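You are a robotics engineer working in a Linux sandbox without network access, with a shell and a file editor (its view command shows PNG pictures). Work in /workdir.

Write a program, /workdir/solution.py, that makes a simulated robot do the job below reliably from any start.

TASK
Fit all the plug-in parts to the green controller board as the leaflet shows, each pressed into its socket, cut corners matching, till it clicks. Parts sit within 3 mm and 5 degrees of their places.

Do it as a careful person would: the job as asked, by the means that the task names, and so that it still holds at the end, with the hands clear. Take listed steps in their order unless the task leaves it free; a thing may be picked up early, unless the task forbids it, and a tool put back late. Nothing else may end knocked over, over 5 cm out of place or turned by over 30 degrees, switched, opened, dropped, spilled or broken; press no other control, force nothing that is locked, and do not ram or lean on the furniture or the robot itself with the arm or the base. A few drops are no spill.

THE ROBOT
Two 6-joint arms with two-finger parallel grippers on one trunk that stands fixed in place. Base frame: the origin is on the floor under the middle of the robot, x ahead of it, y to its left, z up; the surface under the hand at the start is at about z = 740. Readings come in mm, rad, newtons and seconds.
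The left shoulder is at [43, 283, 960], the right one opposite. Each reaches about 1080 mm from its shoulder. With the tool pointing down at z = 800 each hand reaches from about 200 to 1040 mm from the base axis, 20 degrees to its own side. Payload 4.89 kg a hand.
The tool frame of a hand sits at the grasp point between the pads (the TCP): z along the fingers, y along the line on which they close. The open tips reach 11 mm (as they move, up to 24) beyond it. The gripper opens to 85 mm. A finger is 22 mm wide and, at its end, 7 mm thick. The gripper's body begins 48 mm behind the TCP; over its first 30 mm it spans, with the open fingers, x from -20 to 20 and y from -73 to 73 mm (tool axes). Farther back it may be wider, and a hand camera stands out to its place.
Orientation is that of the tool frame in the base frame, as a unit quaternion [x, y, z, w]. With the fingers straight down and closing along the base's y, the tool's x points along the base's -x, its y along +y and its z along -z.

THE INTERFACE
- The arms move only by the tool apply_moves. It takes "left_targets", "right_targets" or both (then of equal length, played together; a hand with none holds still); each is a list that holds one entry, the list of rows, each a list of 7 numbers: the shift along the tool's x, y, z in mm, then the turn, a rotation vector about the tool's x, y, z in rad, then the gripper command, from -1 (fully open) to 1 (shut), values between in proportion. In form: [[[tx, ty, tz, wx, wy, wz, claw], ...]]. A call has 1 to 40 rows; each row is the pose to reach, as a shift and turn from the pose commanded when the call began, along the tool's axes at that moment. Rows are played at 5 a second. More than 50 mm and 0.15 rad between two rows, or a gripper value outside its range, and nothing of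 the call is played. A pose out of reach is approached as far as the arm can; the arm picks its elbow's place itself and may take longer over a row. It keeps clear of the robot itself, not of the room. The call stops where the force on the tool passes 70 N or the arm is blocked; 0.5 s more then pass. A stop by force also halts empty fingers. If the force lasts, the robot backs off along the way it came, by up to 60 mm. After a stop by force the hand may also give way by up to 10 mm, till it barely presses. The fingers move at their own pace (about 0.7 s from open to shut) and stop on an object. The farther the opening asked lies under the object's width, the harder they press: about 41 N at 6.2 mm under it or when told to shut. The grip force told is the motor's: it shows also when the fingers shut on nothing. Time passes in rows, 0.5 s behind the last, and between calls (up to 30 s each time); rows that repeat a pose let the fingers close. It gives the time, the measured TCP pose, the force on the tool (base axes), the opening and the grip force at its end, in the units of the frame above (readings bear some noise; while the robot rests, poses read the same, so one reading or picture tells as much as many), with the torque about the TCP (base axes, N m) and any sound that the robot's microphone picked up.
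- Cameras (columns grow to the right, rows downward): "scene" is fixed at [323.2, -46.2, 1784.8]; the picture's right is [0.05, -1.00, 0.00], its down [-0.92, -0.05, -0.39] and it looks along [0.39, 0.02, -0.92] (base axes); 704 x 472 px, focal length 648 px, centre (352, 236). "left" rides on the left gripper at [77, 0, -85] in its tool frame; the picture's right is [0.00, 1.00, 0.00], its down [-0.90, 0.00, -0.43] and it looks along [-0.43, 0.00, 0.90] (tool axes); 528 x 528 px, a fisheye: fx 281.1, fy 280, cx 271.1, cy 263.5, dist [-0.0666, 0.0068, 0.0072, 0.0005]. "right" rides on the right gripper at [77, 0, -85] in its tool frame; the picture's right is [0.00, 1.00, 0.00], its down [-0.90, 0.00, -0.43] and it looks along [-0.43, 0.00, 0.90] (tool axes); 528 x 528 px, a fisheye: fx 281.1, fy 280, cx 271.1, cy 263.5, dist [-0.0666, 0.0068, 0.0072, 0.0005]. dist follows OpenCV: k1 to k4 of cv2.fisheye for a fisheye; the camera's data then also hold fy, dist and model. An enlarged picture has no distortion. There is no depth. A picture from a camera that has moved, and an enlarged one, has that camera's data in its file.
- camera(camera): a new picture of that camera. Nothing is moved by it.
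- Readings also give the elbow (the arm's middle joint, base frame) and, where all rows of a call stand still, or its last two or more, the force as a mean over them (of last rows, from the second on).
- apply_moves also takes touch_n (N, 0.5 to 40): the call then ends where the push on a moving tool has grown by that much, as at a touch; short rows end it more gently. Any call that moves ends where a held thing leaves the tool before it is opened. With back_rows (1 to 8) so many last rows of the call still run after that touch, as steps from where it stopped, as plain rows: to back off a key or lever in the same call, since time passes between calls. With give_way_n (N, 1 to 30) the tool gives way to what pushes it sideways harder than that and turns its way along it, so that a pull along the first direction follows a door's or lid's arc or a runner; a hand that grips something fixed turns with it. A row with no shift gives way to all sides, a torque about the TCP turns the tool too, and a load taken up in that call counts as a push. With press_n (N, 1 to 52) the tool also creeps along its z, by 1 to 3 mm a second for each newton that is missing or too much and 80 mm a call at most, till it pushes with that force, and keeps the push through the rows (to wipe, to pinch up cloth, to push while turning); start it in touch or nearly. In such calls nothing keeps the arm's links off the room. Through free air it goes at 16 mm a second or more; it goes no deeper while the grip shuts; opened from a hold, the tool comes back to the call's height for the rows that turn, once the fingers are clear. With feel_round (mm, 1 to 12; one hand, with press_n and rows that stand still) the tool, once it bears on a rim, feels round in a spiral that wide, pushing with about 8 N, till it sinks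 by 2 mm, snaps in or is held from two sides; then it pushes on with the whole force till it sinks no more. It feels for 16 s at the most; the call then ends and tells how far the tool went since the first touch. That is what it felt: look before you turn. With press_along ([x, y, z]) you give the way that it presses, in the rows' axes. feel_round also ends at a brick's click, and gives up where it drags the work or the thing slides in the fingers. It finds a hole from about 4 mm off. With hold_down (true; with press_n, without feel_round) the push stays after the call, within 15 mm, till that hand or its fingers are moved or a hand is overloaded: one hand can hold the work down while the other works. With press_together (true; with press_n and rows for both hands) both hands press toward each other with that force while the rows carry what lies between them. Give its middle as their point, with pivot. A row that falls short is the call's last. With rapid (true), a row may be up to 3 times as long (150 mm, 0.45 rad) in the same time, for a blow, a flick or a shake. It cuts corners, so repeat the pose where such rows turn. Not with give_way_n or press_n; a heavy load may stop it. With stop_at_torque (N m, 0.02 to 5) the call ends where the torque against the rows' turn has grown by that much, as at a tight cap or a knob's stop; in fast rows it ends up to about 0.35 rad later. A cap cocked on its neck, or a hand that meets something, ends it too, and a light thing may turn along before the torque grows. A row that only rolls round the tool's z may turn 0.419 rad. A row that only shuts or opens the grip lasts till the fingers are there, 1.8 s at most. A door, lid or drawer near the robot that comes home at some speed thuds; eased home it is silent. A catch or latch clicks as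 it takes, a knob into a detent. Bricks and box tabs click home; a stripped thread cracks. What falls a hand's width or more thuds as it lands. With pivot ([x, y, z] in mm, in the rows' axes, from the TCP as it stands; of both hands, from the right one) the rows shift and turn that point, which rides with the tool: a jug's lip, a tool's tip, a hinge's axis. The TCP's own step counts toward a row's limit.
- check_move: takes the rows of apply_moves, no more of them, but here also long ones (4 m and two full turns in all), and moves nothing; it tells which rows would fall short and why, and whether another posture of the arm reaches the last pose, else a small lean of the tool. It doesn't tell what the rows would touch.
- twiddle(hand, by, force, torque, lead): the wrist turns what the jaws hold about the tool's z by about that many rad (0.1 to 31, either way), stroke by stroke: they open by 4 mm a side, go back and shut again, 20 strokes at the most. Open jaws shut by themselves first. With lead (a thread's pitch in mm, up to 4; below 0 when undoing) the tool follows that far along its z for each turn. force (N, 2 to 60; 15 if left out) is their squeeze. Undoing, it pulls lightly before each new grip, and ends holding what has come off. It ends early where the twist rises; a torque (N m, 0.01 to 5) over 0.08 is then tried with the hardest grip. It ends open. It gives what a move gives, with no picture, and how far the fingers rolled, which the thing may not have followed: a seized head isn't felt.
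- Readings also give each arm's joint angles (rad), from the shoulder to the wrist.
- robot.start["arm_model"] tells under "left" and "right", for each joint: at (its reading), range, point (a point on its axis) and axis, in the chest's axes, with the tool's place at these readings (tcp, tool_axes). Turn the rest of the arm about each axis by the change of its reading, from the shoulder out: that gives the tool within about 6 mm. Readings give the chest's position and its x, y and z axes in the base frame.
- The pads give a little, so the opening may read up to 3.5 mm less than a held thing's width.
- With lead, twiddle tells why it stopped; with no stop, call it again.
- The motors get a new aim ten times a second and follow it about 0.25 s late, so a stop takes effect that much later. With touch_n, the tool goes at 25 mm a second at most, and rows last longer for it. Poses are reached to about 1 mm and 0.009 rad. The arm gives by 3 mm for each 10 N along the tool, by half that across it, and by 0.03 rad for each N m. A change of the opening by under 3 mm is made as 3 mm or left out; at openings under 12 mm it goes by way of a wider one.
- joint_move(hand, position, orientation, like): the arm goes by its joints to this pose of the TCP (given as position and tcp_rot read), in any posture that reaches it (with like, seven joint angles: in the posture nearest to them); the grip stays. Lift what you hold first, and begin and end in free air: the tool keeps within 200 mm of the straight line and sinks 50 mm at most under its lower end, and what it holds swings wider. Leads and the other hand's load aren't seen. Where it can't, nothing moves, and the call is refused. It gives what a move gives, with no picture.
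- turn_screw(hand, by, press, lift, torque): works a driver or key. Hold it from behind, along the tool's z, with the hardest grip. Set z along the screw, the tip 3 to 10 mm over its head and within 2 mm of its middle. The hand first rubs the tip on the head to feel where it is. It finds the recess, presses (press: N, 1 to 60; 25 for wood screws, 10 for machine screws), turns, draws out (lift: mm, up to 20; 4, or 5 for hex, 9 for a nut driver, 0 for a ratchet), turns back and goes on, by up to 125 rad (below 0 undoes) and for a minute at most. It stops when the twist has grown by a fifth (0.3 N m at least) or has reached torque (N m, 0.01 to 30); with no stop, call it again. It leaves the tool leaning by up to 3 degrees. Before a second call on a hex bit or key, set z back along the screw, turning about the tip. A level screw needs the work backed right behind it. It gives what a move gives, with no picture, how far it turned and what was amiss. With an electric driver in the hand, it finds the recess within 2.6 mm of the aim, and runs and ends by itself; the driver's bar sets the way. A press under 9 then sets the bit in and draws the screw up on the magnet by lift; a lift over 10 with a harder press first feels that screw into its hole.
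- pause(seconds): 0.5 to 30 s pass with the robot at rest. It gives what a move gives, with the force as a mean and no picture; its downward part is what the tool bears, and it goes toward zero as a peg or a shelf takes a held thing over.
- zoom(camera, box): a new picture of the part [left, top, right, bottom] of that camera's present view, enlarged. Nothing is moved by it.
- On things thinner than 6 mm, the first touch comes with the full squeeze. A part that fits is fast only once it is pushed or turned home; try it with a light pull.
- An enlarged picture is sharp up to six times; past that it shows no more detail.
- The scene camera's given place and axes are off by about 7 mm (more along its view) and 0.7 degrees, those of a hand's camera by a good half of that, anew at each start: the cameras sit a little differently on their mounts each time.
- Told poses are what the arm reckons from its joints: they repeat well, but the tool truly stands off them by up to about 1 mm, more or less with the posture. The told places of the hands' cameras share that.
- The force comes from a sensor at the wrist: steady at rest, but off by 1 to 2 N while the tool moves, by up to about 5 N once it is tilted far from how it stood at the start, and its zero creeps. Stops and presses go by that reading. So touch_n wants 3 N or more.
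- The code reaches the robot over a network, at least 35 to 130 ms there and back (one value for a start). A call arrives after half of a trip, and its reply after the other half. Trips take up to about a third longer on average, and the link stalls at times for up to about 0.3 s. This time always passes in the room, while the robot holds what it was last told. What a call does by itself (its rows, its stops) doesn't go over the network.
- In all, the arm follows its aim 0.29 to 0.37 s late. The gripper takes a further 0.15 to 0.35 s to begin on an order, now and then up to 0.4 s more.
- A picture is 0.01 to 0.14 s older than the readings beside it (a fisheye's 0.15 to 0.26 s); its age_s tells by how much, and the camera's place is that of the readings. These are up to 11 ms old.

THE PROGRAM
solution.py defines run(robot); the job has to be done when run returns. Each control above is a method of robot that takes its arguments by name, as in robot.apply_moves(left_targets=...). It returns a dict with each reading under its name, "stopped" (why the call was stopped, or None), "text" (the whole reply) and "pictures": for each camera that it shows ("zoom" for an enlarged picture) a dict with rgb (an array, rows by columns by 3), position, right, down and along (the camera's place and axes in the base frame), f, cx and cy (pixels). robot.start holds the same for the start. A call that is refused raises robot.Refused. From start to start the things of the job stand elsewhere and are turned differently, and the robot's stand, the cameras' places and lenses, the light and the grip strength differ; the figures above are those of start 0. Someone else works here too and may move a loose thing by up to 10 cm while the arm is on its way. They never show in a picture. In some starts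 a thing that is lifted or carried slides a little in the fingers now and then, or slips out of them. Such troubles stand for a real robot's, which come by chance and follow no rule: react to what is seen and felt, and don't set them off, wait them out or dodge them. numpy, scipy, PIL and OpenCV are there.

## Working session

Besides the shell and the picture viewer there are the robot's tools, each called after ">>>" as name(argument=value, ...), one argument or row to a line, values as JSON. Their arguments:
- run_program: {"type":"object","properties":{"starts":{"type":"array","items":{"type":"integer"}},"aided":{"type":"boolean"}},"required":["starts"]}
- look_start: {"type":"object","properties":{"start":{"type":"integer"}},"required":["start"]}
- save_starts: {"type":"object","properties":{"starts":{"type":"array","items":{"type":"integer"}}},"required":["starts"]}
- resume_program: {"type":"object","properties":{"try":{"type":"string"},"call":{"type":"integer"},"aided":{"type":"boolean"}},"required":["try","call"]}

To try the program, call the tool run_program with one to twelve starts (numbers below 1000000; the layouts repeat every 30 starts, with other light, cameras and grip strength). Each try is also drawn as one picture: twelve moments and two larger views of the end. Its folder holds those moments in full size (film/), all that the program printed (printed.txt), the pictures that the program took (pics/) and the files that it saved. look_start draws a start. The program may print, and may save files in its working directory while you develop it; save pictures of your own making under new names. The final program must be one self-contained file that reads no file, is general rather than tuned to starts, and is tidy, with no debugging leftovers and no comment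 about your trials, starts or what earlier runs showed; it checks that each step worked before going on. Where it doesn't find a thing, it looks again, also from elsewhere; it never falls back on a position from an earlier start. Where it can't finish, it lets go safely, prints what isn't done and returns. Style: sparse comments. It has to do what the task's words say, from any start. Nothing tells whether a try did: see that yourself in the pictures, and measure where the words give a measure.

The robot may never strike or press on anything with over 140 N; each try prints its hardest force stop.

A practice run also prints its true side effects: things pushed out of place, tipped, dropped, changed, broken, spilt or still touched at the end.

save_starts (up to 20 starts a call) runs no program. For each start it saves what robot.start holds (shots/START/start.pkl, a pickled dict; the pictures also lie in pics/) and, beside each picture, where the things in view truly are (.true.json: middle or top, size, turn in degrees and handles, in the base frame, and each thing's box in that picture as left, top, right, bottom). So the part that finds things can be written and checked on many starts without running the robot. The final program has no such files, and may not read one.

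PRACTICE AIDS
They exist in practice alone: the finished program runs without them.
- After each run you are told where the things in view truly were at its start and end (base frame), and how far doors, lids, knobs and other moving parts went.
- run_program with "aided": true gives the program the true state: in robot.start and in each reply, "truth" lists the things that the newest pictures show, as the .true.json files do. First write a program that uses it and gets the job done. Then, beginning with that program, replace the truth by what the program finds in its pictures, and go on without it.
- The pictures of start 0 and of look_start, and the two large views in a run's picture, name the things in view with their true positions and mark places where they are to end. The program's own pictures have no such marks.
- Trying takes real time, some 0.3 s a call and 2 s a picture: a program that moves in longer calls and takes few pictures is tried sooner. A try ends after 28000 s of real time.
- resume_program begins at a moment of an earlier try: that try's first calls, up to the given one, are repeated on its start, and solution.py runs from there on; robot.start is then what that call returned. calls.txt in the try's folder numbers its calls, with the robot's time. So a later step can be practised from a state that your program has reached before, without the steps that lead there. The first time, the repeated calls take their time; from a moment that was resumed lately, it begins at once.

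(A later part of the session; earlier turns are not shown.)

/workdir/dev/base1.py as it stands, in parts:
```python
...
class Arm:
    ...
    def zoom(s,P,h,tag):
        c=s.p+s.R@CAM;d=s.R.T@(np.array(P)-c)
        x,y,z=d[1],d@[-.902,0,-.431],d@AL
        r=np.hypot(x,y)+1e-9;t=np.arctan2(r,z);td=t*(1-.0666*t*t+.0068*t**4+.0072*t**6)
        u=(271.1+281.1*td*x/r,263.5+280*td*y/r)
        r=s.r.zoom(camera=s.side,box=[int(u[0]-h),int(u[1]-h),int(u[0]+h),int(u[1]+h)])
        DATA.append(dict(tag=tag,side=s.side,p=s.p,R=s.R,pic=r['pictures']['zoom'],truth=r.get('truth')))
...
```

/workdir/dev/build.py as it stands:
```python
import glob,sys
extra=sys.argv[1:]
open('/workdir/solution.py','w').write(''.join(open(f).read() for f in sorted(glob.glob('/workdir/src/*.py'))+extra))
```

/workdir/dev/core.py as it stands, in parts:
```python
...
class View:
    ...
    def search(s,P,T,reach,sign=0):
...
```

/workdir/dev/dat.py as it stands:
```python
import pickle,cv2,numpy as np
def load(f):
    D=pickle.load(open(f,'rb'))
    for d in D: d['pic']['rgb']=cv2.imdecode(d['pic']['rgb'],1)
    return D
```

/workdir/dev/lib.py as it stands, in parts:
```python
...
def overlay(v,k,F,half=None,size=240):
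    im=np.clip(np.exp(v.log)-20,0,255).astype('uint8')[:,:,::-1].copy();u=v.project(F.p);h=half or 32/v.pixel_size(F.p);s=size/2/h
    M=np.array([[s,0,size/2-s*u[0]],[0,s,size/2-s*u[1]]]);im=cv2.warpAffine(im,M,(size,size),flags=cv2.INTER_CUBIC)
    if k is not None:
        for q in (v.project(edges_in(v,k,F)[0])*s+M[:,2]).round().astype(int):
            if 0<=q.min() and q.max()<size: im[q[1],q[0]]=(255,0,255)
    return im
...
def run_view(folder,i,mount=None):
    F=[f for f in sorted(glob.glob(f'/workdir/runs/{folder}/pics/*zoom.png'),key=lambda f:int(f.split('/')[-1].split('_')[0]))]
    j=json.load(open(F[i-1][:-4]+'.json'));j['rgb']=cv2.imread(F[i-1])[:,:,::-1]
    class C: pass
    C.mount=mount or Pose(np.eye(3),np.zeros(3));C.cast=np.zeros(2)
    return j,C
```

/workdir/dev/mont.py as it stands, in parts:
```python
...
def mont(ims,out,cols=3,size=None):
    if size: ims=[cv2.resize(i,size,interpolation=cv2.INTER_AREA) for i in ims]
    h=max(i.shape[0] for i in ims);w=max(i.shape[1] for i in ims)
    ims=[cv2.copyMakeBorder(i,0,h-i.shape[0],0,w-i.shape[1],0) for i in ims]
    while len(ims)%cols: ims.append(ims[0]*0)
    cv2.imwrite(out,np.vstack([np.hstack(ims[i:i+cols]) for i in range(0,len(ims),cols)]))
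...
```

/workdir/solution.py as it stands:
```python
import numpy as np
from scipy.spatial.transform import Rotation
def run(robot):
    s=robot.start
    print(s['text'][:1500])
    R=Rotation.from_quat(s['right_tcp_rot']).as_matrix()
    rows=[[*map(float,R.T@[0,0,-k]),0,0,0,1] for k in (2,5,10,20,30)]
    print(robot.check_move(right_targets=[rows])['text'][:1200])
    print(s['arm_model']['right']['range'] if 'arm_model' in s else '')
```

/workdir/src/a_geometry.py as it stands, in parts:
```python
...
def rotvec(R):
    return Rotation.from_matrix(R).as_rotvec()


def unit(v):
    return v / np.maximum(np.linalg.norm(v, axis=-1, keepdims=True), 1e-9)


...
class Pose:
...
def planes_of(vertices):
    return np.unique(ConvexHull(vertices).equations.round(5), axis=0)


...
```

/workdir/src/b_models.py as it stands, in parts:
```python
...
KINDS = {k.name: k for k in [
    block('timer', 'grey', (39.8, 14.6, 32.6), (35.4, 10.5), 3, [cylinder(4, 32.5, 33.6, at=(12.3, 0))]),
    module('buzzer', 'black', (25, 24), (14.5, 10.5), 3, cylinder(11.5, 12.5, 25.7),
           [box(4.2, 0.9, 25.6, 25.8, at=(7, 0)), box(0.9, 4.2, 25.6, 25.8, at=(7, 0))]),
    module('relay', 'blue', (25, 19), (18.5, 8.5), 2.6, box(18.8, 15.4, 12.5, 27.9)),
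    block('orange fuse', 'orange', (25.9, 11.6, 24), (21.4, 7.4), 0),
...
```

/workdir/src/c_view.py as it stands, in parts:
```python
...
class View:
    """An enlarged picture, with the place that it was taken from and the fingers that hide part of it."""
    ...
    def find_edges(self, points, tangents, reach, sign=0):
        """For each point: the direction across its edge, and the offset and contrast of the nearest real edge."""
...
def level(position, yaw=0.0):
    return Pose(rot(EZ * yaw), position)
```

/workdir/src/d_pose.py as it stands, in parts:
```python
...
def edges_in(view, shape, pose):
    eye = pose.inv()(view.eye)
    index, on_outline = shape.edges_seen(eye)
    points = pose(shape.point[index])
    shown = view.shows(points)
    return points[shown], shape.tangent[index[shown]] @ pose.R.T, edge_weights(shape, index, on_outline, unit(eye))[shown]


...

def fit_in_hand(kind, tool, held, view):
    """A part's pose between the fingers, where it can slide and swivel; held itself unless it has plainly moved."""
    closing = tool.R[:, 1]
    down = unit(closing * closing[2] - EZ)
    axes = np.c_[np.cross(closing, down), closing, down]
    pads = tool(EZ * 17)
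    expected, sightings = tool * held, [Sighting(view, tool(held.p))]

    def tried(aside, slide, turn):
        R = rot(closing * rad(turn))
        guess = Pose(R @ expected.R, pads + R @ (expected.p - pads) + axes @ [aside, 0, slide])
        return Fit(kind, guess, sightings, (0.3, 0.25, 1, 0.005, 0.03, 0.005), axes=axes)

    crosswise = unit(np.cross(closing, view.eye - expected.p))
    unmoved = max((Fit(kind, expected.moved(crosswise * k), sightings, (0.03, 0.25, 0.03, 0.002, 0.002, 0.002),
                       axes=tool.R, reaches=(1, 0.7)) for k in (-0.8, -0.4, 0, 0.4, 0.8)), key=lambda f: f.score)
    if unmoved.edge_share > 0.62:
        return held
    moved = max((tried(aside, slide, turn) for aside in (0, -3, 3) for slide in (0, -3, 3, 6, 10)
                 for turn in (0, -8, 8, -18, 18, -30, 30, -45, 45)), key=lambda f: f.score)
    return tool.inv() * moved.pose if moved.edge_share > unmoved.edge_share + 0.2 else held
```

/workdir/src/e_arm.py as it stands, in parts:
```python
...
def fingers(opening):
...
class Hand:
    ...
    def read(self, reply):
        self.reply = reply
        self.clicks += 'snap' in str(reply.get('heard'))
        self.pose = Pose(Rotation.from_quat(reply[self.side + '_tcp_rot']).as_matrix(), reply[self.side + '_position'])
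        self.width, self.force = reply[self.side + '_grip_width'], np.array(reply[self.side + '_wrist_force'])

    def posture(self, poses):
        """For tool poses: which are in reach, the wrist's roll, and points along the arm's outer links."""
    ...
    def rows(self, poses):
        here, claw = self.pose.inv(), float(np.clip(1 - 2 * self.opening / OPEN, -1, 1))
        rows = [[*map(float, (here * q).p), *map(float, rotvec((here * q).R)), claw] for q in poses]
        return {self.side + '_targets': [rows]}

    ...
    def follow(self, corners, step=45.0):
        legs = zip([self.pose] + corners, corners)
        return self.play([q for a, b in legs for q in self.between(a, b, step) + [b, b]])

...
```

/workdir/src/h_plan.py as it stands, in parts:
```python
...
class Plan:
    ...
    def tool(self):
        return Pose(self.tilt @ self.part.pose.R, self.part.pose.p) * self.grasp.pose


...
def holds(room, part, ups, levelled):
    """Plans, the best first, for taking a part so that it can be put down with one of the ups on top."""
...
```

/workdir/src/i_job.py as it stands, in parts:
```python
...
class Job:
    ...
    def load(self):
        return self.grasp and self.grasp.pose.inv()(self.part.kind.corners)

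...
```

```bash
cd /workdir && cat > dev/x_body.py <<'E'

def run(robot):
    import re
    np.set_printoptions(precision=0,suppress=True,linewidth=200)
    L,R=Hand(robot,'left'),Hand(robot,'right')
    for h in L,R: h.follow([PARK[h.side]])
    out=[]
    for h,sg in (R,-1),(L,1):
      for y in (0,100,200,-100):
        for head in (-60,-30,0,30,60):
          for lean,z in (55,765),(35,765),(30,900):
            Rm=rot(EZ*rad(head))@rot(-EY*rad(lean))@DOWN
            P=[Pose(Rm,(600,sg*y,950))]+[Pose(Rm,(x,sg*y,z)) for x in range(560,170,-10)]
            t=robot.check_move(**h.rows(P))['text']
            m=re.search(r'fall short: row (\d+).*?\(row \d+: ([^;]*)',t)
            if m:
                k=int(m.group(1))-1;f,roll,links=h.posture([P[k]])
                out.append((h.side,sg*y,head,lean,P[k].p[0],m.group(2),f[0],links[0]))
    import pickle;pickle.dump(out,open('body.pkl','wb'))
E
python3 dev/build.py dev/x_body.py
```

```text
(no output)
```

>>> run_program(
  starts=[0],
)

```text
start 0: the program ran to its end; ended at 15 s after 122 calls; force stops 0; side effects: none; picture: runs/027_start0/film.png
truly, at the start (base frame, mm): grey timer module middle [713.0, -333.0, 752.0], turned 10.0 degrees; blue relay board middle [724.0, -433.0, 749.0], turned 115.0 degrees; blue relay board middle [485.0, 153.0, 749.0], turned -9.0 degrees; blue relay board middle [802.0, 235.0, 749.0], turned -24.0 degrees; black buzzer board middle [800.0, 190.0, 753.0], turned -1.0 degrees; orange fuse carrier middle [793.0, 129.0, 746.0], turned -155.0 degrees; red fuse carrier middle [503.0, -91.0, 746.0], turned -6.0 degrees; red lamp board middle [632.0, 385.0, 748.0], turned 22.0 degrees; yellow lamp board middle [929.0, -189.0, 748.0], turned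 28.0 degrees; green lamp board middle [828.0, 417.0, 748.0], turned 129.0 degrees; green lamp board middle [803.0, 50.0, 748.0], turned 10.0 degrees; red lamp board middle [575.0, -199.0, 748.0], turned 86.0 degrees; yellow lamp board middle [664.0, 266.0, 755.0], turned 155.0 degrees; white coding block middle [682.0, -266.0, 753.0], turned -79.0 degrees; orange terminal block middle [532.0, 323.0, 747.0], turned -109.0 degrees; grey terminal block middle [499.0, -225.0, 747.0], turned -69.0 degrees
truly, at the end (base frame, mm): grey timer module middle [713.0, -333.0, 752.0], turned 10.0 degrees; blue relay board middle [724.0, -433.0, 749.0], turned 115.0 degrees; blue relay board middle [485.0, 153.0, 749.0], turned -9.0 degrees; blue relay board middle [802.0, 235.0, 749.0], turned -24.0 degrees; black buzzer board middle [800.0, 190.0, 753.0], turned -1.0 degrees; orange fuse carrier middle [793.0, 129.0, 746.0], turned -155.0 degrees; red fuse carrier middle [503.0, -91.0, 746.0], turned -6.0 degrees; red lamp board middle [632.0, 385.0, 748.0], turned 22.0 degrees; yellow lamp board middle [929.0, -189.0, 748.0], turned 28.0 degrees; green lamp board middle [828.0, 417.0, 748.0], turned 129.0 degrees; green lamp board middle [803.0, 50.0, 748.0], turned 10.0 degrees; red lamp board middle [575.0, -199.0, 748.0], turned 86.0 degrees; yellow lamp board middle [664.0, 266.0, 755.0], turned 155.0 degrees; white coding block middle [682.0, -266.0, 753.0], turned -79.0 degrees; orange terminal block middle [532.0, 323.0, 747.0], turned -109.0 degrees; grey terminal block middle [499.0, -225.0, 747.0], turned -69.0 degrees
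```

```bash
cd /workdir && python3 - <<'E'
import pickle,numpy as np
np.set_printoptions(precision=0,suppress=True,linewidth=200)
O=pickle.load(open('runs/027_start0/body.pkl','rb'))
print(len(O),set(o[5] for o in O))
for o in O:
    if o[0]=='right' and o[6]: print(o[1:5],o[5][-12:],'w',o[7][0],'i',o[7][1],'o',o[7][2])
print(sum(o[6] for o in O if o[0]=='left'),sum(o[6] for o in O if o[0]=='right'))
E
```

```text
91 {"the arm would meet the robot's body", 'the arm would meet the other arm'}
(0, -60, 55, np.float64(250.0)) robot's body w [151. 172. 904.] i [123. 102. 970.] o [248.  53. 970.]
(0, -60, 35, np.float64(240.0)) robot's body w [171. 120. 963.] i [ 130.   36. 1000.] o [ 251.  -22. 1000.]
(0, -30, 55, np.float64(290.0)) robot's body w [118.  99. 904.] i [ 83.   8. 925.] o [208. -40. 925.]
(0, -30, 35, np.float64(280.0)) robot's body w [160.  69. 963.] i [114. -20. 967.] o [234. -80. 967.]
(0, 0, 55, np.float64(450.0)) robot's body w [252.   0. 904.] i [204. -55. 835.] o [ 304. -143.  835.]
(0, 0, 35, np.float64(300.0)) robot's body w [161.   0. 963.] i [112. -80. 929.] o [ 226. -150.  929.]
(0, 30, 55, np.float64(430.0)) robot's body w [258. -99. 904.] i [ 213. -134.  822.] o [ 294. -240.  822.]
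(0, 30, 35, np.float64(280.0)) robot's body w [160. -69. 963.] i [ 109. -136.  909.] o [ 215. -217.  909.]
(0, 60, 55, np.float64(370.0)) robot's body w [ 271. -172.  904.] i [ 212. -199.  828.] o [ 270. -320.  828.]
(-100, -60, 55, np.float64(250.0)) robot's body w [151.  72. 904.] i [117.   1. 966.] o [237. -57. 966.]
(-100, -60, 35, np.float64(240.0)) robot's body w [171.  20. 963.] i [121. -61. 995.] o [ 236. -130.  995.]
(-100, -30, 55, np.float64(290.0)) robot's body w [118.  -1. 904.] i [ 74. -90. 913.] o [ 194. -150.  913.]
(-100, -30, 35, np.float64(280.0)) robot's body w [160. -31. 963.] i [ 104. -114.  959.] o [ 216. -188.  959.]
(-100, 0, 55, np.float64(460.0)) robot's body w [ 262. -100.  904.] i [ 209. -140.  829.] o [ 290. -247.  829.]
(-100, 30, 55, np.float64(440.0)) robot's body w [ 268. -199.  904.] i [ 214. -219.  822.] o [ 261. -345.  822.]
(-200, -60, 55, np.float64(250.0)) robot's body w [151. -28. 904.] i [106. -99. 959.] o [ 219. -171.  959.]
(-200, -60, 35, np.float64(240.0)) robot's body w [171. -80. 963.] i [ 108. -154.  987.] o [ 211. -240.  987.]
(-200, 0, 55, np.float64(470.0)) robot's body w [ 272. -200.  904.] i [ 216. -221.  824.] o [ 262. -346.  824.]
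(100, -60, 55, np.float64(370.0)) he other arm w [271. 272. 904.] i [234. 201. 965.] o [353. 139. 965.]
(100, -60, 35, np.float64(310.0)) he other arm w [241. 220. 963.] i [198. 137. 999.] o [317.  76. 999.]
(100, -60, 30, np.float64(200.0)) he other arm w [ 139.  205. 1110.] i [ 108.  117. 1145.] o [ 235.   72. 1145.]
(100, -30, 55, np.float64(380.0)) he other arm w [208. 199. 904.] i [165. 109. 915.] o [286.  52. 915.]
(100, -30, 35, np.float64(300.0)) he other arm w [180. 169. 963.] i [139.  79. 970.] o [261.  23. 970.]
(100, -30, 30, np.float64(220.0)) he other arm w [ 115.  161. 1110.] i [  83.   66. 1121.] o [ 210.   23. 1121.]
(100, 0, 55, np.float64(440.0)) robot's body w [242. 100. 904.] i [199.  34. 842.] o [310. -39. 842.]
(100, 0, 35, np.float64(300.0)) robot's body w [161. 100. 963.] i [120.  14. 934.] o [241. -44. 934.]
(100, 30, 55, np.float64(420.0)) robot's body w [248.   1. 904.] i [209. -44. 823.] o [ 310. -132.  823.]
(100, 30, 35, np.float64(280.0)) robot's body w [160.  31. 963.] i [118. -44. 912.] o [ 235. -110.  912.]
(100, 60, 55, np.float64(350.0)) robot's body w [251. -72. 904.] i [ 206. -111.  823.] o [ 295. -211.  823.]
(100, 60, 35, np.float64(240.0)) robot's body w [171. -20. 963.] i [124. -88. 906.] o [ 235. -163.  906.]
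29 30
```

```bash
cd /workdir && python3 - <<'E'
import re
s=open('src/d_pose.py').read()
i=s.index('def fit_in_hand')
s=s[:i]+'''class Snapshot:
    """The edges of a held part that the hand's camera sees run from finger to finger, in the tool's frame."""

    def __init__(self, kind, tool, held, view):
        points, tangents, self.weights = edges_in(view, kind, tool * held)
        if len(points):
            across, offset, contrast = view.find_edges(points, tangents, 1.6)
            self.points, self.tangents = tool.inv()(points + across * offset[:, None]), tangents @ tool.R
            self.weights *= self.tangents[:, 1] ** 2 * contrast / (contrast + 0.06)

    def agreement(self, tool, view):
        _, offset, contrast = view.find_edges(tool(self.points), self.tangents @ tool.R.T, 0.7)
        return self.weights @ (contrast / (contrast + 0.015) * np.exp(-(offset / 0.4) ** 2)) / self.weights.sum()

    def slip(self, tool, view):
        """How the part has slid and swivelled between the pads since, or None if it hasn't."""
        unmoved = self.agreement(tool, view) if self.weights.sum() > 3 else 1
        if unmoved > 0.5:
            return None
        down, pads = unit(-tool.R[2] * [1, 0, 1]), EZ * 17
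        best = unmoved + 0.2, None
        for slide in np.arange(-3, 14, 0.6):
            for turn in rad(np.arange(-45, 46, 3)):
                slip = Pose(rot(EY * turn), pads + down * slide) * level(-pads)
                score = self.agreement(tool * slip, view) - 0.005 * abs(slide) - 0.15 * abs(turn)
                best = max(best, (score, slip), key=lambda b: b[0])
        return best[1]
'''
open('src/d_pose.py','w').write(s)
E
cd dev && cat > t13.py <<'E'
from lib import *
def holds_of(f):
    H=[];fh=open(f'/workdir/runs/{f}/holds.pkl','rb')
    while True:
        try: H.append(pickle.load(fh))
        except EOFError: return H
def view(f,h):
    j,C=run_view(f,h['pic'],Pose(*h['mount']));C.cast=h['cast'];T=Pose(*h['tool'])
    return View(j,C,[planes_of(T(s)) for s in fingers(h['width'])]),T
if __name__=='__main__':
  A=[];B=[];ims=[]
  for f in sys.argv[1:]:
    H=holds_of(f)
    for a,b in zip(H,H[1:]):
        if b['pic']!=a['pic']+1: continue
        k=KINDS[a['kind']];(va,Ta),(vb,Tb)=view(f,a),view(f,b);held=Pose(*a['held'])
        S=Snapshot(k,Ta,held,va);g=S.agreement(Tb,vb);t=time.time();r=S.slip(Tb,vb);t=time.time()-t
        fake=[S.agreement(Tb*level(EZ*d),vb) for d in (1.5,3,6)]
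        A.append(g);B.append(fake)
        if g<0.5: print(f[-6:],a['pic'],k.name,'w%.0f g%.2f'%(S.weights.sum(),g),np.round(fake,2),r and (r(held.p)-held.p,np.degrees(rotvec(r.R))[1].round()),'%.1f'%t);ims+=[overlay(va,k,Ta*held),overlay(vb,k,Tb*held)]
  print(len(A),np.percentile(A,[0,5,25,50,75]),np.percentile(B,[50,90,100],axis=0))
  if ims: cv2.imwrite('../pics/m.png',mont(ims[:24],6))
E
cat mont.py; export OMP_NUM_THREADS=1 OPENBLAS_NUM_THREADS=1; python3 t13.py 025_start{1,2,3,4}
```

```text
import sys,cv2,numpy as np,glob
def mont(ims,out,cols=3,size=None):
    if size: ims=[cv2.resize(i,size,interpolation=cv2.INTER_AREA) for i in ims]
    h=max(i.shape[0] for i in ims);w=max(i.shape[1] for i in ims)
    ims=[cv2.copyMakeBorder(i,0,h-i.shape[0],0,w-i.shape[1],0) for i in ims]
    while len(ims)%cols: ims.append(ims[0]*0)
    cv2.imwrite(out,np.vstack([np.hstack(ims[i:i+cols]) for i in range(0,len(ims),cols)]))
if __name__=='__main__':
    cols=int(sys.argv[1]);sz=int(sys.argv[2])
    fs=sum([sorted(glob.glob(a)) for a in sys.argv[3:]],[])
    ims=[cv2.imread(f) for f in fs]
    if sz: ims=[cv2.resize(i,(sz,int(sz*i.shape[0]/i.shape[1])),interpolation=cv2.INTER_AREA) for i in ims]
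    for i,f in zip(ims,fs): cv2.putText(i,f.split('/')[-1][:-4],(3,14),0,.45,(0,255,255),1)
    mont(ims,'/workdir/pics/m.png',cols)
start1 52 relay w77 g0.45 [0.22 0.51 0.4 ] (array([-1.38,  0.  ,  1.16]), np.float64(0.0)) 0.5
start1 60 relay w118 g0.46 [0.88 0.3  0.42] (array([ 1.03,  0.  , -0.76]), np.float64(6.0)) 0.7
start1 129 red fuse w102 g0.27 [0.54 0.33 0.4 ] (array([-0.21,  0.  , -0.56]), np.float64(0.0)) 0.7
start1 155 red fuse w87 g0.28 [0.82 0.26 0.4 ] (array([0.31, 0.  , 0.34]), np.float64(3.0)) 0.6
start1 163 orange fuse w60 g0.26 [0.33 0.36 0.35] (array([-1.48,  0.  ,  1.03]), np.float64(0.0)) 0.5
start1 171 green lamp w63 g0.29 [0.45 0.43 0.4 ] (array([-0.51,  0.  , -0.78]), np.float64(-3.0)) 0.6
start1 187 yellow lamp w74 g0.47 [0.35 0.33 0.53] (array([-0.13,  0.  , -1.19]), np.float64(0.0)) 0.6
start1 205 yellow lamp w58 g0.45 [0.3  0.35 0.38] (array([-0.1 ,  0.  ,  0.59]), np.float64(0.0)) 0.6
start1 213 yellow lamp w57 g0.27 [0.54 0.34 0.37] (array([-0.97,  0.  ,  2.33]), np.float64(3.0)) 0.6
start1 228 yellow lamp w48 g0.38 [0.38 0.47 0.46] (array([-2.04,  0.  ,  2.13]), np.float64(-3.0)) 0.4
start1 239 red lamp w63 g0.40 [0.58 0.45 0.39] (array([0.39, 0.  , 0.46]), np.float64(0.0)) 0.5
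start1 255 grey terminal w101 g0.40 [0.44 0.48 0.38] (array([-0.42,  0.  , -0.42]), np.float64(0.0)) 0.7
start1 263 orange terminal w53 g0.36 [0.53 0.29 0.37] (array([-0.03,  0.  , -0.34]), np.float64(3.0)) 0.6
start2 52 relay w61 g0.48 [0.23 0.46 0.42] (array([-0.41,  0.  ,  1.13]), np.float64(0.0)) 0.9
start2 63 relay w62 g0.34 [0.39 0.39 0.39] (array([ 0. ,  0. , -1.8]), np.float64(0.0)) 0.8
start2 66 relay w77 g0.35 [0.36 0.59 0.6 ] (array([ 1.83,  0.  , -1.56]), np.float64(0.0)) 0.4
start2 87 red fuse w51 g0.22 [0.46 0.44 0.47] (array([ 0.1 ,  0.  , -1.84]), np.float64(3.0)) 0.5
start2 102 orange fuse w59 g0.30 [0.35 0.36 0.49] (array([-3.33,  0.  ,  2.2 ]), np.float64(-3.0)) 0.5
start2 106 orange fuse w23 g0.17 [0.34 0.32 0.33] (array([-2.45,  0.  , -1.45]), np.float64(-12.0)) 0.4
start2 129 green lamp w60 g0.41 [0.62 0.37 0.38] (array([0.01, 0.  , 1.8 ]), np.float64(0.0)) 0.7
start2 130 green lamp w49 g0.27 [0.53 0.32 0.35] (array([0.01, 0.  , 1.2 ]), np.float64(0.0)) 0.7
start2 135 green lamp w66 g0.23 [0.54 0.35 0.39] (array([-0.39,  0.  , -0.46]), np.float64(0.0)) 0.6
start2 143 yellow lamp w47 g0.50 [0.45 0.48 0.38] (array([-1.72,  0.  ,  1.28]), np.float64(-3.0)) 0.4
start2 160 red lamp w78 g0.31 [0.33 0.48 0.49] (array([-0.17,  0.  , -0.58]), np.float64(0.0)) 0.7
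start2 165 red lamp w62 g0.25 [0.54 0.48 0.39] (array([-0.39,  0.  , -0.46]), np.float64(0.0)) 0.6
start2 173 red lamp w53 g0.37 [0.34 0.38 0.34] (array([-0.04,  0.  , -1.23]), np.float64(-3.0)) 0.6
start2 187 grey terminal w97 g0.21 [0.83 0.36 0.39] (array([-0.28,  0.  , -0.15]), np.float64(-6.0)) 0.8
start2 195 orange terminal w53 g0.43 [0.39 0.68 0.44] (array([0.87, 0.  , 1.18]), np.float64(-3.0)) 0.5
start2 214 coding block w38 g0.42 [0.44 0.43 0.36] (array([-0.75,  0.  , -0.67]), np.float64(-3.0)) 0.4
start2 222 green terminal w79 g0.38 [0.28 0.57 0.57] (array([1.15, 0.  , 1.38]), np.float64(0.0)) 0.7
start2 233 green terminal w79 g0.27 [0.88 0.17 0.36] (array([ 1.74,  0.  , -1.99]), np.float64(-3.0)) 0.7
start3 40 timer w125 g0.28 [0.44 0.33 0.33] (array([0. , 0. , 0.6]), np.float64(0.0)) 0.9
start3 49 timer w103 g0.27 [0.67 0.18 0.31] (array([ 1.38,  0.  , -1.16]), np.float64(0.0)) 0.7
start3 60 relay w59 g0.28 [0.3  0.32 0.28] (array([-0.14,  0.  , -0.57]), np.float64(-3.0)) 0.8
start3 71 relay w63 g0.23 [0.52 0.21 0.3 ] (array([0. , 0. , 1.2]), np.float64(0.0)) 0.7
start3 80 relay w104 g0.26 [0.44 0.35 0.42] (array([-0.42,  0.  , -0.42]), np.float64(0.0)) 0.6
start3 125 red fuse w57 g0.12 [0.91 0.27 0.29] (array([ 1.49,  0.  , -1.01]), np.float64(0.0)) 0.5
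start3 146 green lamp w60 g0.49 [0.54 0.32 0.22] (array([0.77, 0.  , 0.92]), np.float64(0.0)) 0.6
start3 149 green lamp w58 g0.47 [0.6  0.65 0.37] (array([-0.34,  0.  ,  0.01]), np.float64(-3.0)) 0.5
start3 160 green lamp w47 g0.48 [0.35 0.38 0.42] (array([-1.22,  0.  ,  0.88]), np.float64(-3.0)) 0.4
start3 194 yellow lamp w74 g0.37 [0.39 0.45 0.27] (array([ 0.08,  0.  , -1.2 ]), np.float64(0.0)) 0.6
start3 205 red lamp w46 g0.45 [0.45 0.37 0.31] (array([ 1.7 ,  0.  , -1.27]), np.float64(3.0)) 0.4
start3 213 red lamp w76 g0.47 [0.25 0.32 0.35] (array([-0.19,  0.  , -1.99]), np.float64(3.0)) 0.6
start3 230 grey terminal w105 g0.49 [0.24 0.36 0.36] (array([-0.92,  0.  ,  0.77]), np.float64(0.0)) 0.8
start3 239 orange terminal w52 g0.30 [0.28 0.27 0.29] (array([-7.42,  0.  ,  7.52]), np.float64(-9.0)) 0.6
start3 240 orange terminal w17 g0.38 [0.24 0.25 0.24] None 0.5
start3 245 orange terminal w53 g0.28 [0.45 0.47 0.31] (array([0.85, 0.  , 0.84]), np.float64(0.0)) 0.6
start3 272 green terminal w77 g0.33 [0.61 0.6  0.32] (array([0.43, 0.  , 0.42]), np.float64(0.0)) 0.7
start4 41 timer w125 g0.17 [0.43 0.3  0.31] (array([-0.11,  0.  , -0.59]), np.float64(0.0)) 0.9
start4 59 timer w102 g0.38 [0.52 0.26 0.33] (array([ 0.98,  0.  , -0.69]), np.float64(0.0)) 0.6
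start4 86 relay w108 g0.40 [0.6  0.5  0.35] (array([0.3 , 0.  , 0.52]), np.float64(0.0)) 0.6
start4 94 red fuse w76 g0.19 [0.57 0.29 0.41] (array([ 0.99,  0.  , -0.69]), np.float64(0.0)) 0.4
start4 104 red fuse w60 g0.32 [0.28 0.26 0.39] (array([-2.13,  0.  ,  2.11]), np.float64(0.0)) 0.4
start4 112 orange fuse w51 g0.35 [0.41 0.41 0.43] (array([ 0.24,  0.  , -2.33]), np.float64(6.0)) 0.6
start4 136 green lamp w74 g0.35 [0.41 0.46 0.41] (array([-0.07,  0.  , -0.6 ]), np.float64(0.0)) 0.6
start4 147 yellow lamp w46 g0.46 [0.46 0.34 0.42] (array([-4.6 ,  0.  ,  3.28]), np.float64(-9.0)) 0.4
start4 179 red lamp w61 g0.39 [0.52 0.33 0.3 ] (array([-0.38,  0.  , -0.46]), np.float64(0.0)) 0.5
start4 195 orange terminal w52 g0.46 [0.5  0.33 0.4 ] (array([-0.43,  0.  , -0.42]), np.float64(0.0)) 0.6
start4 203 coding block w27 g0.25 [0.74 0.34 0.45] (array([0.32, 0.  , 0.18]), np.float64(6.0)) 0.3
start4 211 green terminal w77 g0.44 [0.4  0.7  0.35] (array([1.27, 0.  , 1.28]), np.float64(0.0)) 0.7
start4 219 green terminal w74 g0.47 [0.38 0.4  0.47] (array([ 0.13,  0.  , -2.39]), np.float64(3.0)) 0.6
start4 252 green terminal w80 g0.40 [0.49 0.52 0.37] (array([0.46, 0.  , 0.38]), np.float64(0.0)) 0.7
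160 [0.12 0.25 0.4  0.63 0.79] [[0.36 0.38 0.38]
 [0.55 0.5  0.47]
 [0.91 0.7  0.6 ]]Traceback (most recent call last):
  File "/workdir/dev/t13.py", line 22, in <module>
    if ims: cv2.imwrite('../pics/m.png',mont(ims[:24],6))
                                        ~~~~^^^^^^^^^^^^
  File "/workdir/dev/mont.py", line 7, in mont
    cv2.imwrite(out,np.vstack([np.hstack(ims[i:i+cols]) for i in range(0,len(ims),cols)]))
    ~~~~~~~~~~~^^^^^^^^^^^^^^^^^^^^^^^^^^^^^^^^^^^^^^^^^^^^^^^^^^^^^^^^^^^^^^^^^^^^^^^^^^^
cv2.error: OpenCV(4.12.0) :-1: error: (-5:Bad argument) in function 'imwrite'
> Overload resolution failed:
>  - Expected 'filename' to be a str or path-like object
>  - Expected 'filename' to be a str or path-like object
```

```bash
cd /workdir/dev && cat > t14.py <<'E'
from t13 import *
f='025_start3';H=holds_of(f);ims=[]
for a,b in zip(H,H[1:]):
    if a['pic'] in(49,71,125,245,272,40) and b['pic']==a['pic']+1:
        k=KINDS[a['kind']];held=Pose(*a['held'])
        for h in a,b:
            v,T=view(f,h);c=T.inv()*v.told;print(h['pic'],c.p,np.degrees(rotvec(c.R)),round(v.f),v.centre,h['width'],run_view(f,h['pic'])[0].get('age_s'))
            ims.append(overlay(v,k,T*held,size=330))
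mont(ims,'../pics/m.png',4)
E
python3 t14.py
```

```text
40 [ 75.95  -0.04 -84.91] [-19.97 -19.84  88.39] 660 [267.3 103.4] 40.0 0.151
41 [ 76.64   0.48 -85.03] [-19.9  -19.9   88.35] 660 [267.3 103.4] 40.0 0.165
49 [ 76.43  -0.58 -84.82] [-20.06 -20.03  88.4 ] 674 [268.7 125.1] 40.0 0.166
50 [ 77.09  -0.67 -84.71] [-20.13 -19.97  88.37] 674 [268.7 125.1] 40.0 0.181
71 [ 75.89  -0.01 -84.66] [-20.07 -19.76  88.36] 682 [267.5 110.2] 27.9 0.166
72 [ 77.33  -0.72 -84.84] [-20.07 -20.    88.34] 682 [267.5 110.2] 27.9 0.179
125 [ 76.58  -0.66 -84.87] [-20.07 -20.01  88.38] 696 [267.3 139.4] 26.0 0.175
126 [ 77.06  -0.65 -84.37] [-19.96 -20.11  88.29] 725 [270.5 136.9] 26.0 0.17
245 [ 75.94  -0.09 -84.77] [-20.07 -20.13  88.39] 702 [267.2 107.3] 15.2 0.222
246 [ 76.73   1.05 -83.93] [-20.13 -20.04  88.39] 702 [267.2 107.3] 15.2 0.21
272 [ 76.44   1.47 -84.45] [-20.08 -20.15  88.26] 698 [265.7 111.3] 22.9 0.211
273 [ 76.8    0.8  -84.23] [-20.   -19.99  88.39] 698 [265.7 111.3] 22.9 0.215
```

View /workdir/pics/m.png

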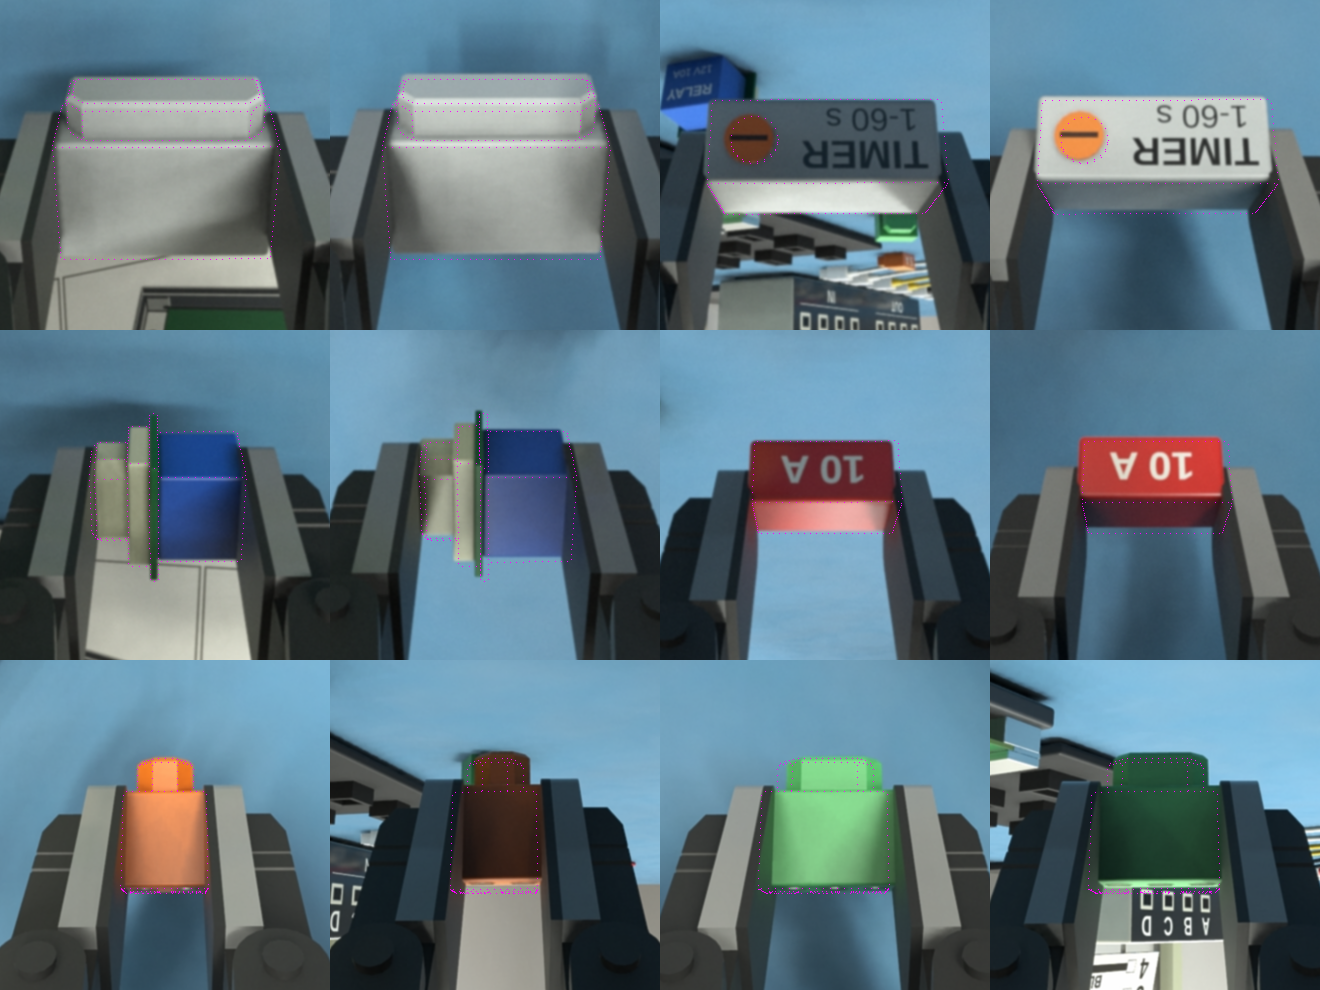

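```bash
cd /workdir && cat > dev/x_body.py <<'E'

def run(robot):
    np.set_printoptions(precision=2,suppress=True,linewidth=200)
    h=Hand(robot,'right')
    for yaw,lean,p in (0,0,(500,-200,950)),(90,45,(450,-150,900)),(90,45,(450,-150,930)),(-60,-40,(550,-250,900)),(0,0,(500,-200,950)):
        goal=Pose(rot(EZ*rad(yaw))@rot(-EY*rad(lean))@DOWN,p)
        h.follow([goal]);a=h.pose
        r=robot.zoom(camera='right',box=[200,200,300,300]);v=np.array(r['pictures']['zoom']['position'])
        h.read(robot.pause(seconds=0.5));b=h.pose
        h.read(robot.pause(seconds=2));c=h.pose
        w=np.array(robot.zoom(camera='right',box=[200,200,300,300])['pictures']['zoom']['position'])
        print('short',a.p-goal.p,'then',b.p-a.p,c.p-b.p,'cam',a.inv()(v),c.inv()(w),w-v)
    print(list(r))
E
python3 dev/build.py dev/x_body.py
```

```text
(no output)
```

>>> resume_program(
  try="027_start0",
  call=0,
)

```text
refused: call: 1 to 122 in that try
```

>>> resume_program(
  try="027_start0",
  call=2,
)

```text
start 0: the program crashed; ended at 6 s after 0 calls; force stops 0; side effects: none; picture: runs/028_start0/film.png
truly, at the start (base frame, mm): grey timer module middle [713.0, -333.0, 752.0], turned 10.0 degrees; blue relay board middle [724.0, -433.0, 749.0], turned 115.0 degrees; blue relay board middle [485.0, 153.0, 749.0], turned -9.0 degrees; blue relay board middle [802.0, 235.0, 749.0], turned -24.0 degrees; black buzzer board middle [800.0, 190.0, 753.0], turned -1.0 degrees; orange fuse carrier middle [793.0, 129.0, 746.0], turned -155.0 degrees; red fuse carrier middle [503.0, -91.0, 746.0], turned -6.0 degrees; red lamp board middle [632.0, 385.0, 748.0], turned 22.0 degrees; yellow lamp board middle [929.0, -189.0, 748.0], turned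 28.0 degrees; green lamp board middle [828.0, 417.0, 748.0], turned 129.0 degrees; green lamp board middle [803.0, 50.0, 748.0], turned 10.0 degrees; red lamp board middle [575.0, -199.0, 748.0], turned 86.0 degrees; yellow lamp board middle [664.0, 266.0, 755.0], turned 155.0 degrees; white coding block middle [682.0, -266.0, 753.0], turned -79.0 degrees; orange terminal block middle [532.0, 323.0, 747.0], turned -109.0 degrees; grey terminal block middle [499.0, -225.0, 747.0], turned -69.0 degrees
truly, at the end (base frame, mm): grey timer module middle [713.0, -333.0, 752.0], turned 10.0 degrees; blue relay board middle [724.0, -433.0, 749.0], turned 115.0 degrees; blue relay board middle [485.0, 153.0, 749.0], turned -9.0 degrees; blue relay board middle [802.0, 235.0, 749.0], turned -24.0 degrees; black buzzer board middle [800.0, 190.0, 753.0], turned -1.0 degrees; orange fuse carrier middle [793.0, 129.0, 746.0], turned -155.0 degrees; red fuse carrier middle [503.0, -91.0, 746.0], turned -6.0 degrees; red lamp board middle [632.0, 385.0, 748.0], turned 22.0 degrees; yellow lamp board middle [929.0, -189.0, 748.0], turned 28.0 degrees; green lamp board middle [828.0, 417.0, 748.0], turned 129.0 degrees; green lamp board middle [803.0, 50.0, 748.0], turned 10.0 degrees; red lamp board middle [575.0, -199.0, 748.0], turned 86.0 degrees; yellow lamp board middle [664.0, 266.0, 755.0], turned 155.0 degrees; white coding block middle [682.0, -266.0, 753.0], turned -79.0 degrees; orange terminal block middle [532.0, 323.0, 747.0], turned -109.0 degrees; grey terminal block middle [499.0, -225.0, 747.0], turned -69.0 degrees
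Traceback (most recent call last):
  File "solution.py", line 1734, in run
    h=Hand(robot,'right')
  File "solution.py", line 639, in __init__
    self.camera = Camera(robot.start['pictures'][side])
                         ~~~~~~~~~~~~~~~~~~~~~~~^^^^^^
KeyError: 'right'
```

>>> run_program(
  starts=[0],
)

```text
start 0: the program ran to its end; ended at 36 s after 26 calls; force stops 0; side effects: none; picture: runs/029_start0/film.png
truly, at the start (base frame, mm): grey timer module middle [713.0, -333.0, 752.0], turned 10.0 degrees; blue relay board middle [724.0, -433.0, 749.0], turned 115.0 degrees; blue relay board middle [485.0, 153.0, 749.0], turned -9.0 degrees; blue relay board middle [802.0, 235.0, 749.0], turned -24.0 degrees; black buzzer board middle [800.0, 190.0, 753.0], turned -1.0 degrees; orange fuse carrier middle [793.0, 129.0, 746.0], turned -155.0 degrees; red fuse carrier middle [503.0, -91.0, 746.0], turned -6.0 degrees; red lamp board middle [632.0, 385.0, 748.0], turned 22.0 degrees; yellow lamp board middle [929.0, -189.0, 748.0], turned 28.0 degrees; green lamp board middle [828.0, 417.0, 748.0], turned 129.0 degrees; green lamp board middle [803.0, 50.0, 748.0], turned 10.0 degrees; red lamp board middle [575.0, -199.0, 748.0], turned 86.0 degrees; yellow lamp board middle [664.0, 266.0, 755.0], turned 155.0 degrees; white coding block middle [682.0, -266.0, 753.0], turned -79.0 degrees; orange terminal block middle [532.0, 323.0, 747.0], turned -109.0 degrees; grey terminal block middle [499.0, -225.0, 747.0], turned -69.0 degrees
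truly, at the end (base frame, mm): grey timer module middle [713.0, -333.0, 752.0], turned 10.0 degrees; blue relay board middle [724.0, -433.0, 749.0], turned 115.0 degrees; blue relay board middle [485.0, 153.0, 749.0], turned -9.0 degrees; blue relay board middle [802.0, 235.0, 749.0], turned -24.0 degrees; black buzzer board middle [800.0, 190.0, 753.0], turned -1.0 degrees; orange fuse carrier middle [793.0, 129.0, 746.0], turned -155.0 degrees; red fuse carrier middle [503.0, -91.0, 746.0], turned -6.0 degrees; red lamp board middle [632.0, 385.0, 748.0], turned 22.0 degrees; yellow lamp board middle [929.0, -189.0, 748.0], turned 28.0 degrees; green lamp board middle [828.0, 417.0, 748.0], turned 129.0 degrees; green lamp board middle [803.0, 50.0, 748.0], turned 10.0 degrees; red lamp board middle [575.0, -199.0, 748.0], turned 86.0 degrees; yellow lamp board middle [664.0, 266.0, 755.0], turned 155.0 degrees; white coding block middle [682.0, -266.0, 753.0], turned -79.0 degrees; orange terminal block middle [532.0, 323.0, 747.0], turned -109.0 degrees; grey terminal block middle [499.0, -225.0, 747.0], turned -69.0 degrees
short [ 0.2 -0.2  0.3] then [ 0.1 -0.1  0. ] [0. 0. 0.] cam [ 77.3   0.2 -84.5] [ 77.3   0.3 -84.5] [0.1 0.  0. ]
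short [-0.7  0.3  0. ] then [0. 0. 0.] [0. 0. 0.] cam [ 76.21   0.14 -84.62] [ 76.25   0.28 -84.58] [0. 0. 0.]
short [ 0.3 -1.  -0.4] then [ 0.   0.  -0.1] [0. 0. 0.] cam [ 76.37   0.26 -84.24] [ 76.37   0.26 -84.24] [ 0.   0.  -0.1]
short [ 0.2 -0.5 -0.4] then [0. 0. 0.] [0. 0. 0.] cam [ 77.2    0.15 -84.01] [ 77.2    0.15 -84.01] [0. 0. 0.]
short [ 0.  -0.1 -0.5] then [ 0.   0.  -0.1] [0. 0. 0.] cam [ 77.33   0.55 -84.75] [ 77.23   0.55 -84.85] [0.1 0.  0. ]
['stopped', 'text', '5.04 times; it has an f, cx and cy of its own', 'pictures']
```

```bash
cd /workdir && python3 - <<'E'
s=open('src/d_pose.py').read()
s=s.replace('''        points, tangents, self.weights = edges_in(view, kind, tool * held)
''','''        self.tool_in_view = view.told.inv() * tool
        points, tangents, self.weights = edges_in(view, kind, tool * held)
''').replace('''    def slip(self, tool, view):
        """How the part has slid and swivelled between the pads since, or None if it hasn't."""
''','''    def slip(self, view):
        """How the part has slid and swivelled between the pads since, or None if it hasn't."""
        tool = view.told * self.tool_in_view
''')
open('src/d_pose.py','w').write(s)
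E
cd dev && sed -i 's/g=S.agreement(Tb,vb)/Tb=vb.told*S.tool_in_view;g=S.agreement(Tb,vb)/; s/S.slip(Tb,vb)/S.slip(vb)/; s/cv2.imwrite(.*/mont(ims[:24],"..\/pics\/m.png",6)/' t13.py && export OMP_NUM_THREADS=1 OPENBLAS_NUM_THREADS=1; python3 t13.py 025_start{1,2,3,4} | tail -22
```

```text
start3 240 orange terminal w17 g0.43 [0.23 0.27 0.27] None 0.5
160 [0.43 0.68 0.8  0.86 0.91] [[0.31 0.39 0.38]
 [0.44 0.47 0.49]
 [0.7  0.57 0.6 ]]
```

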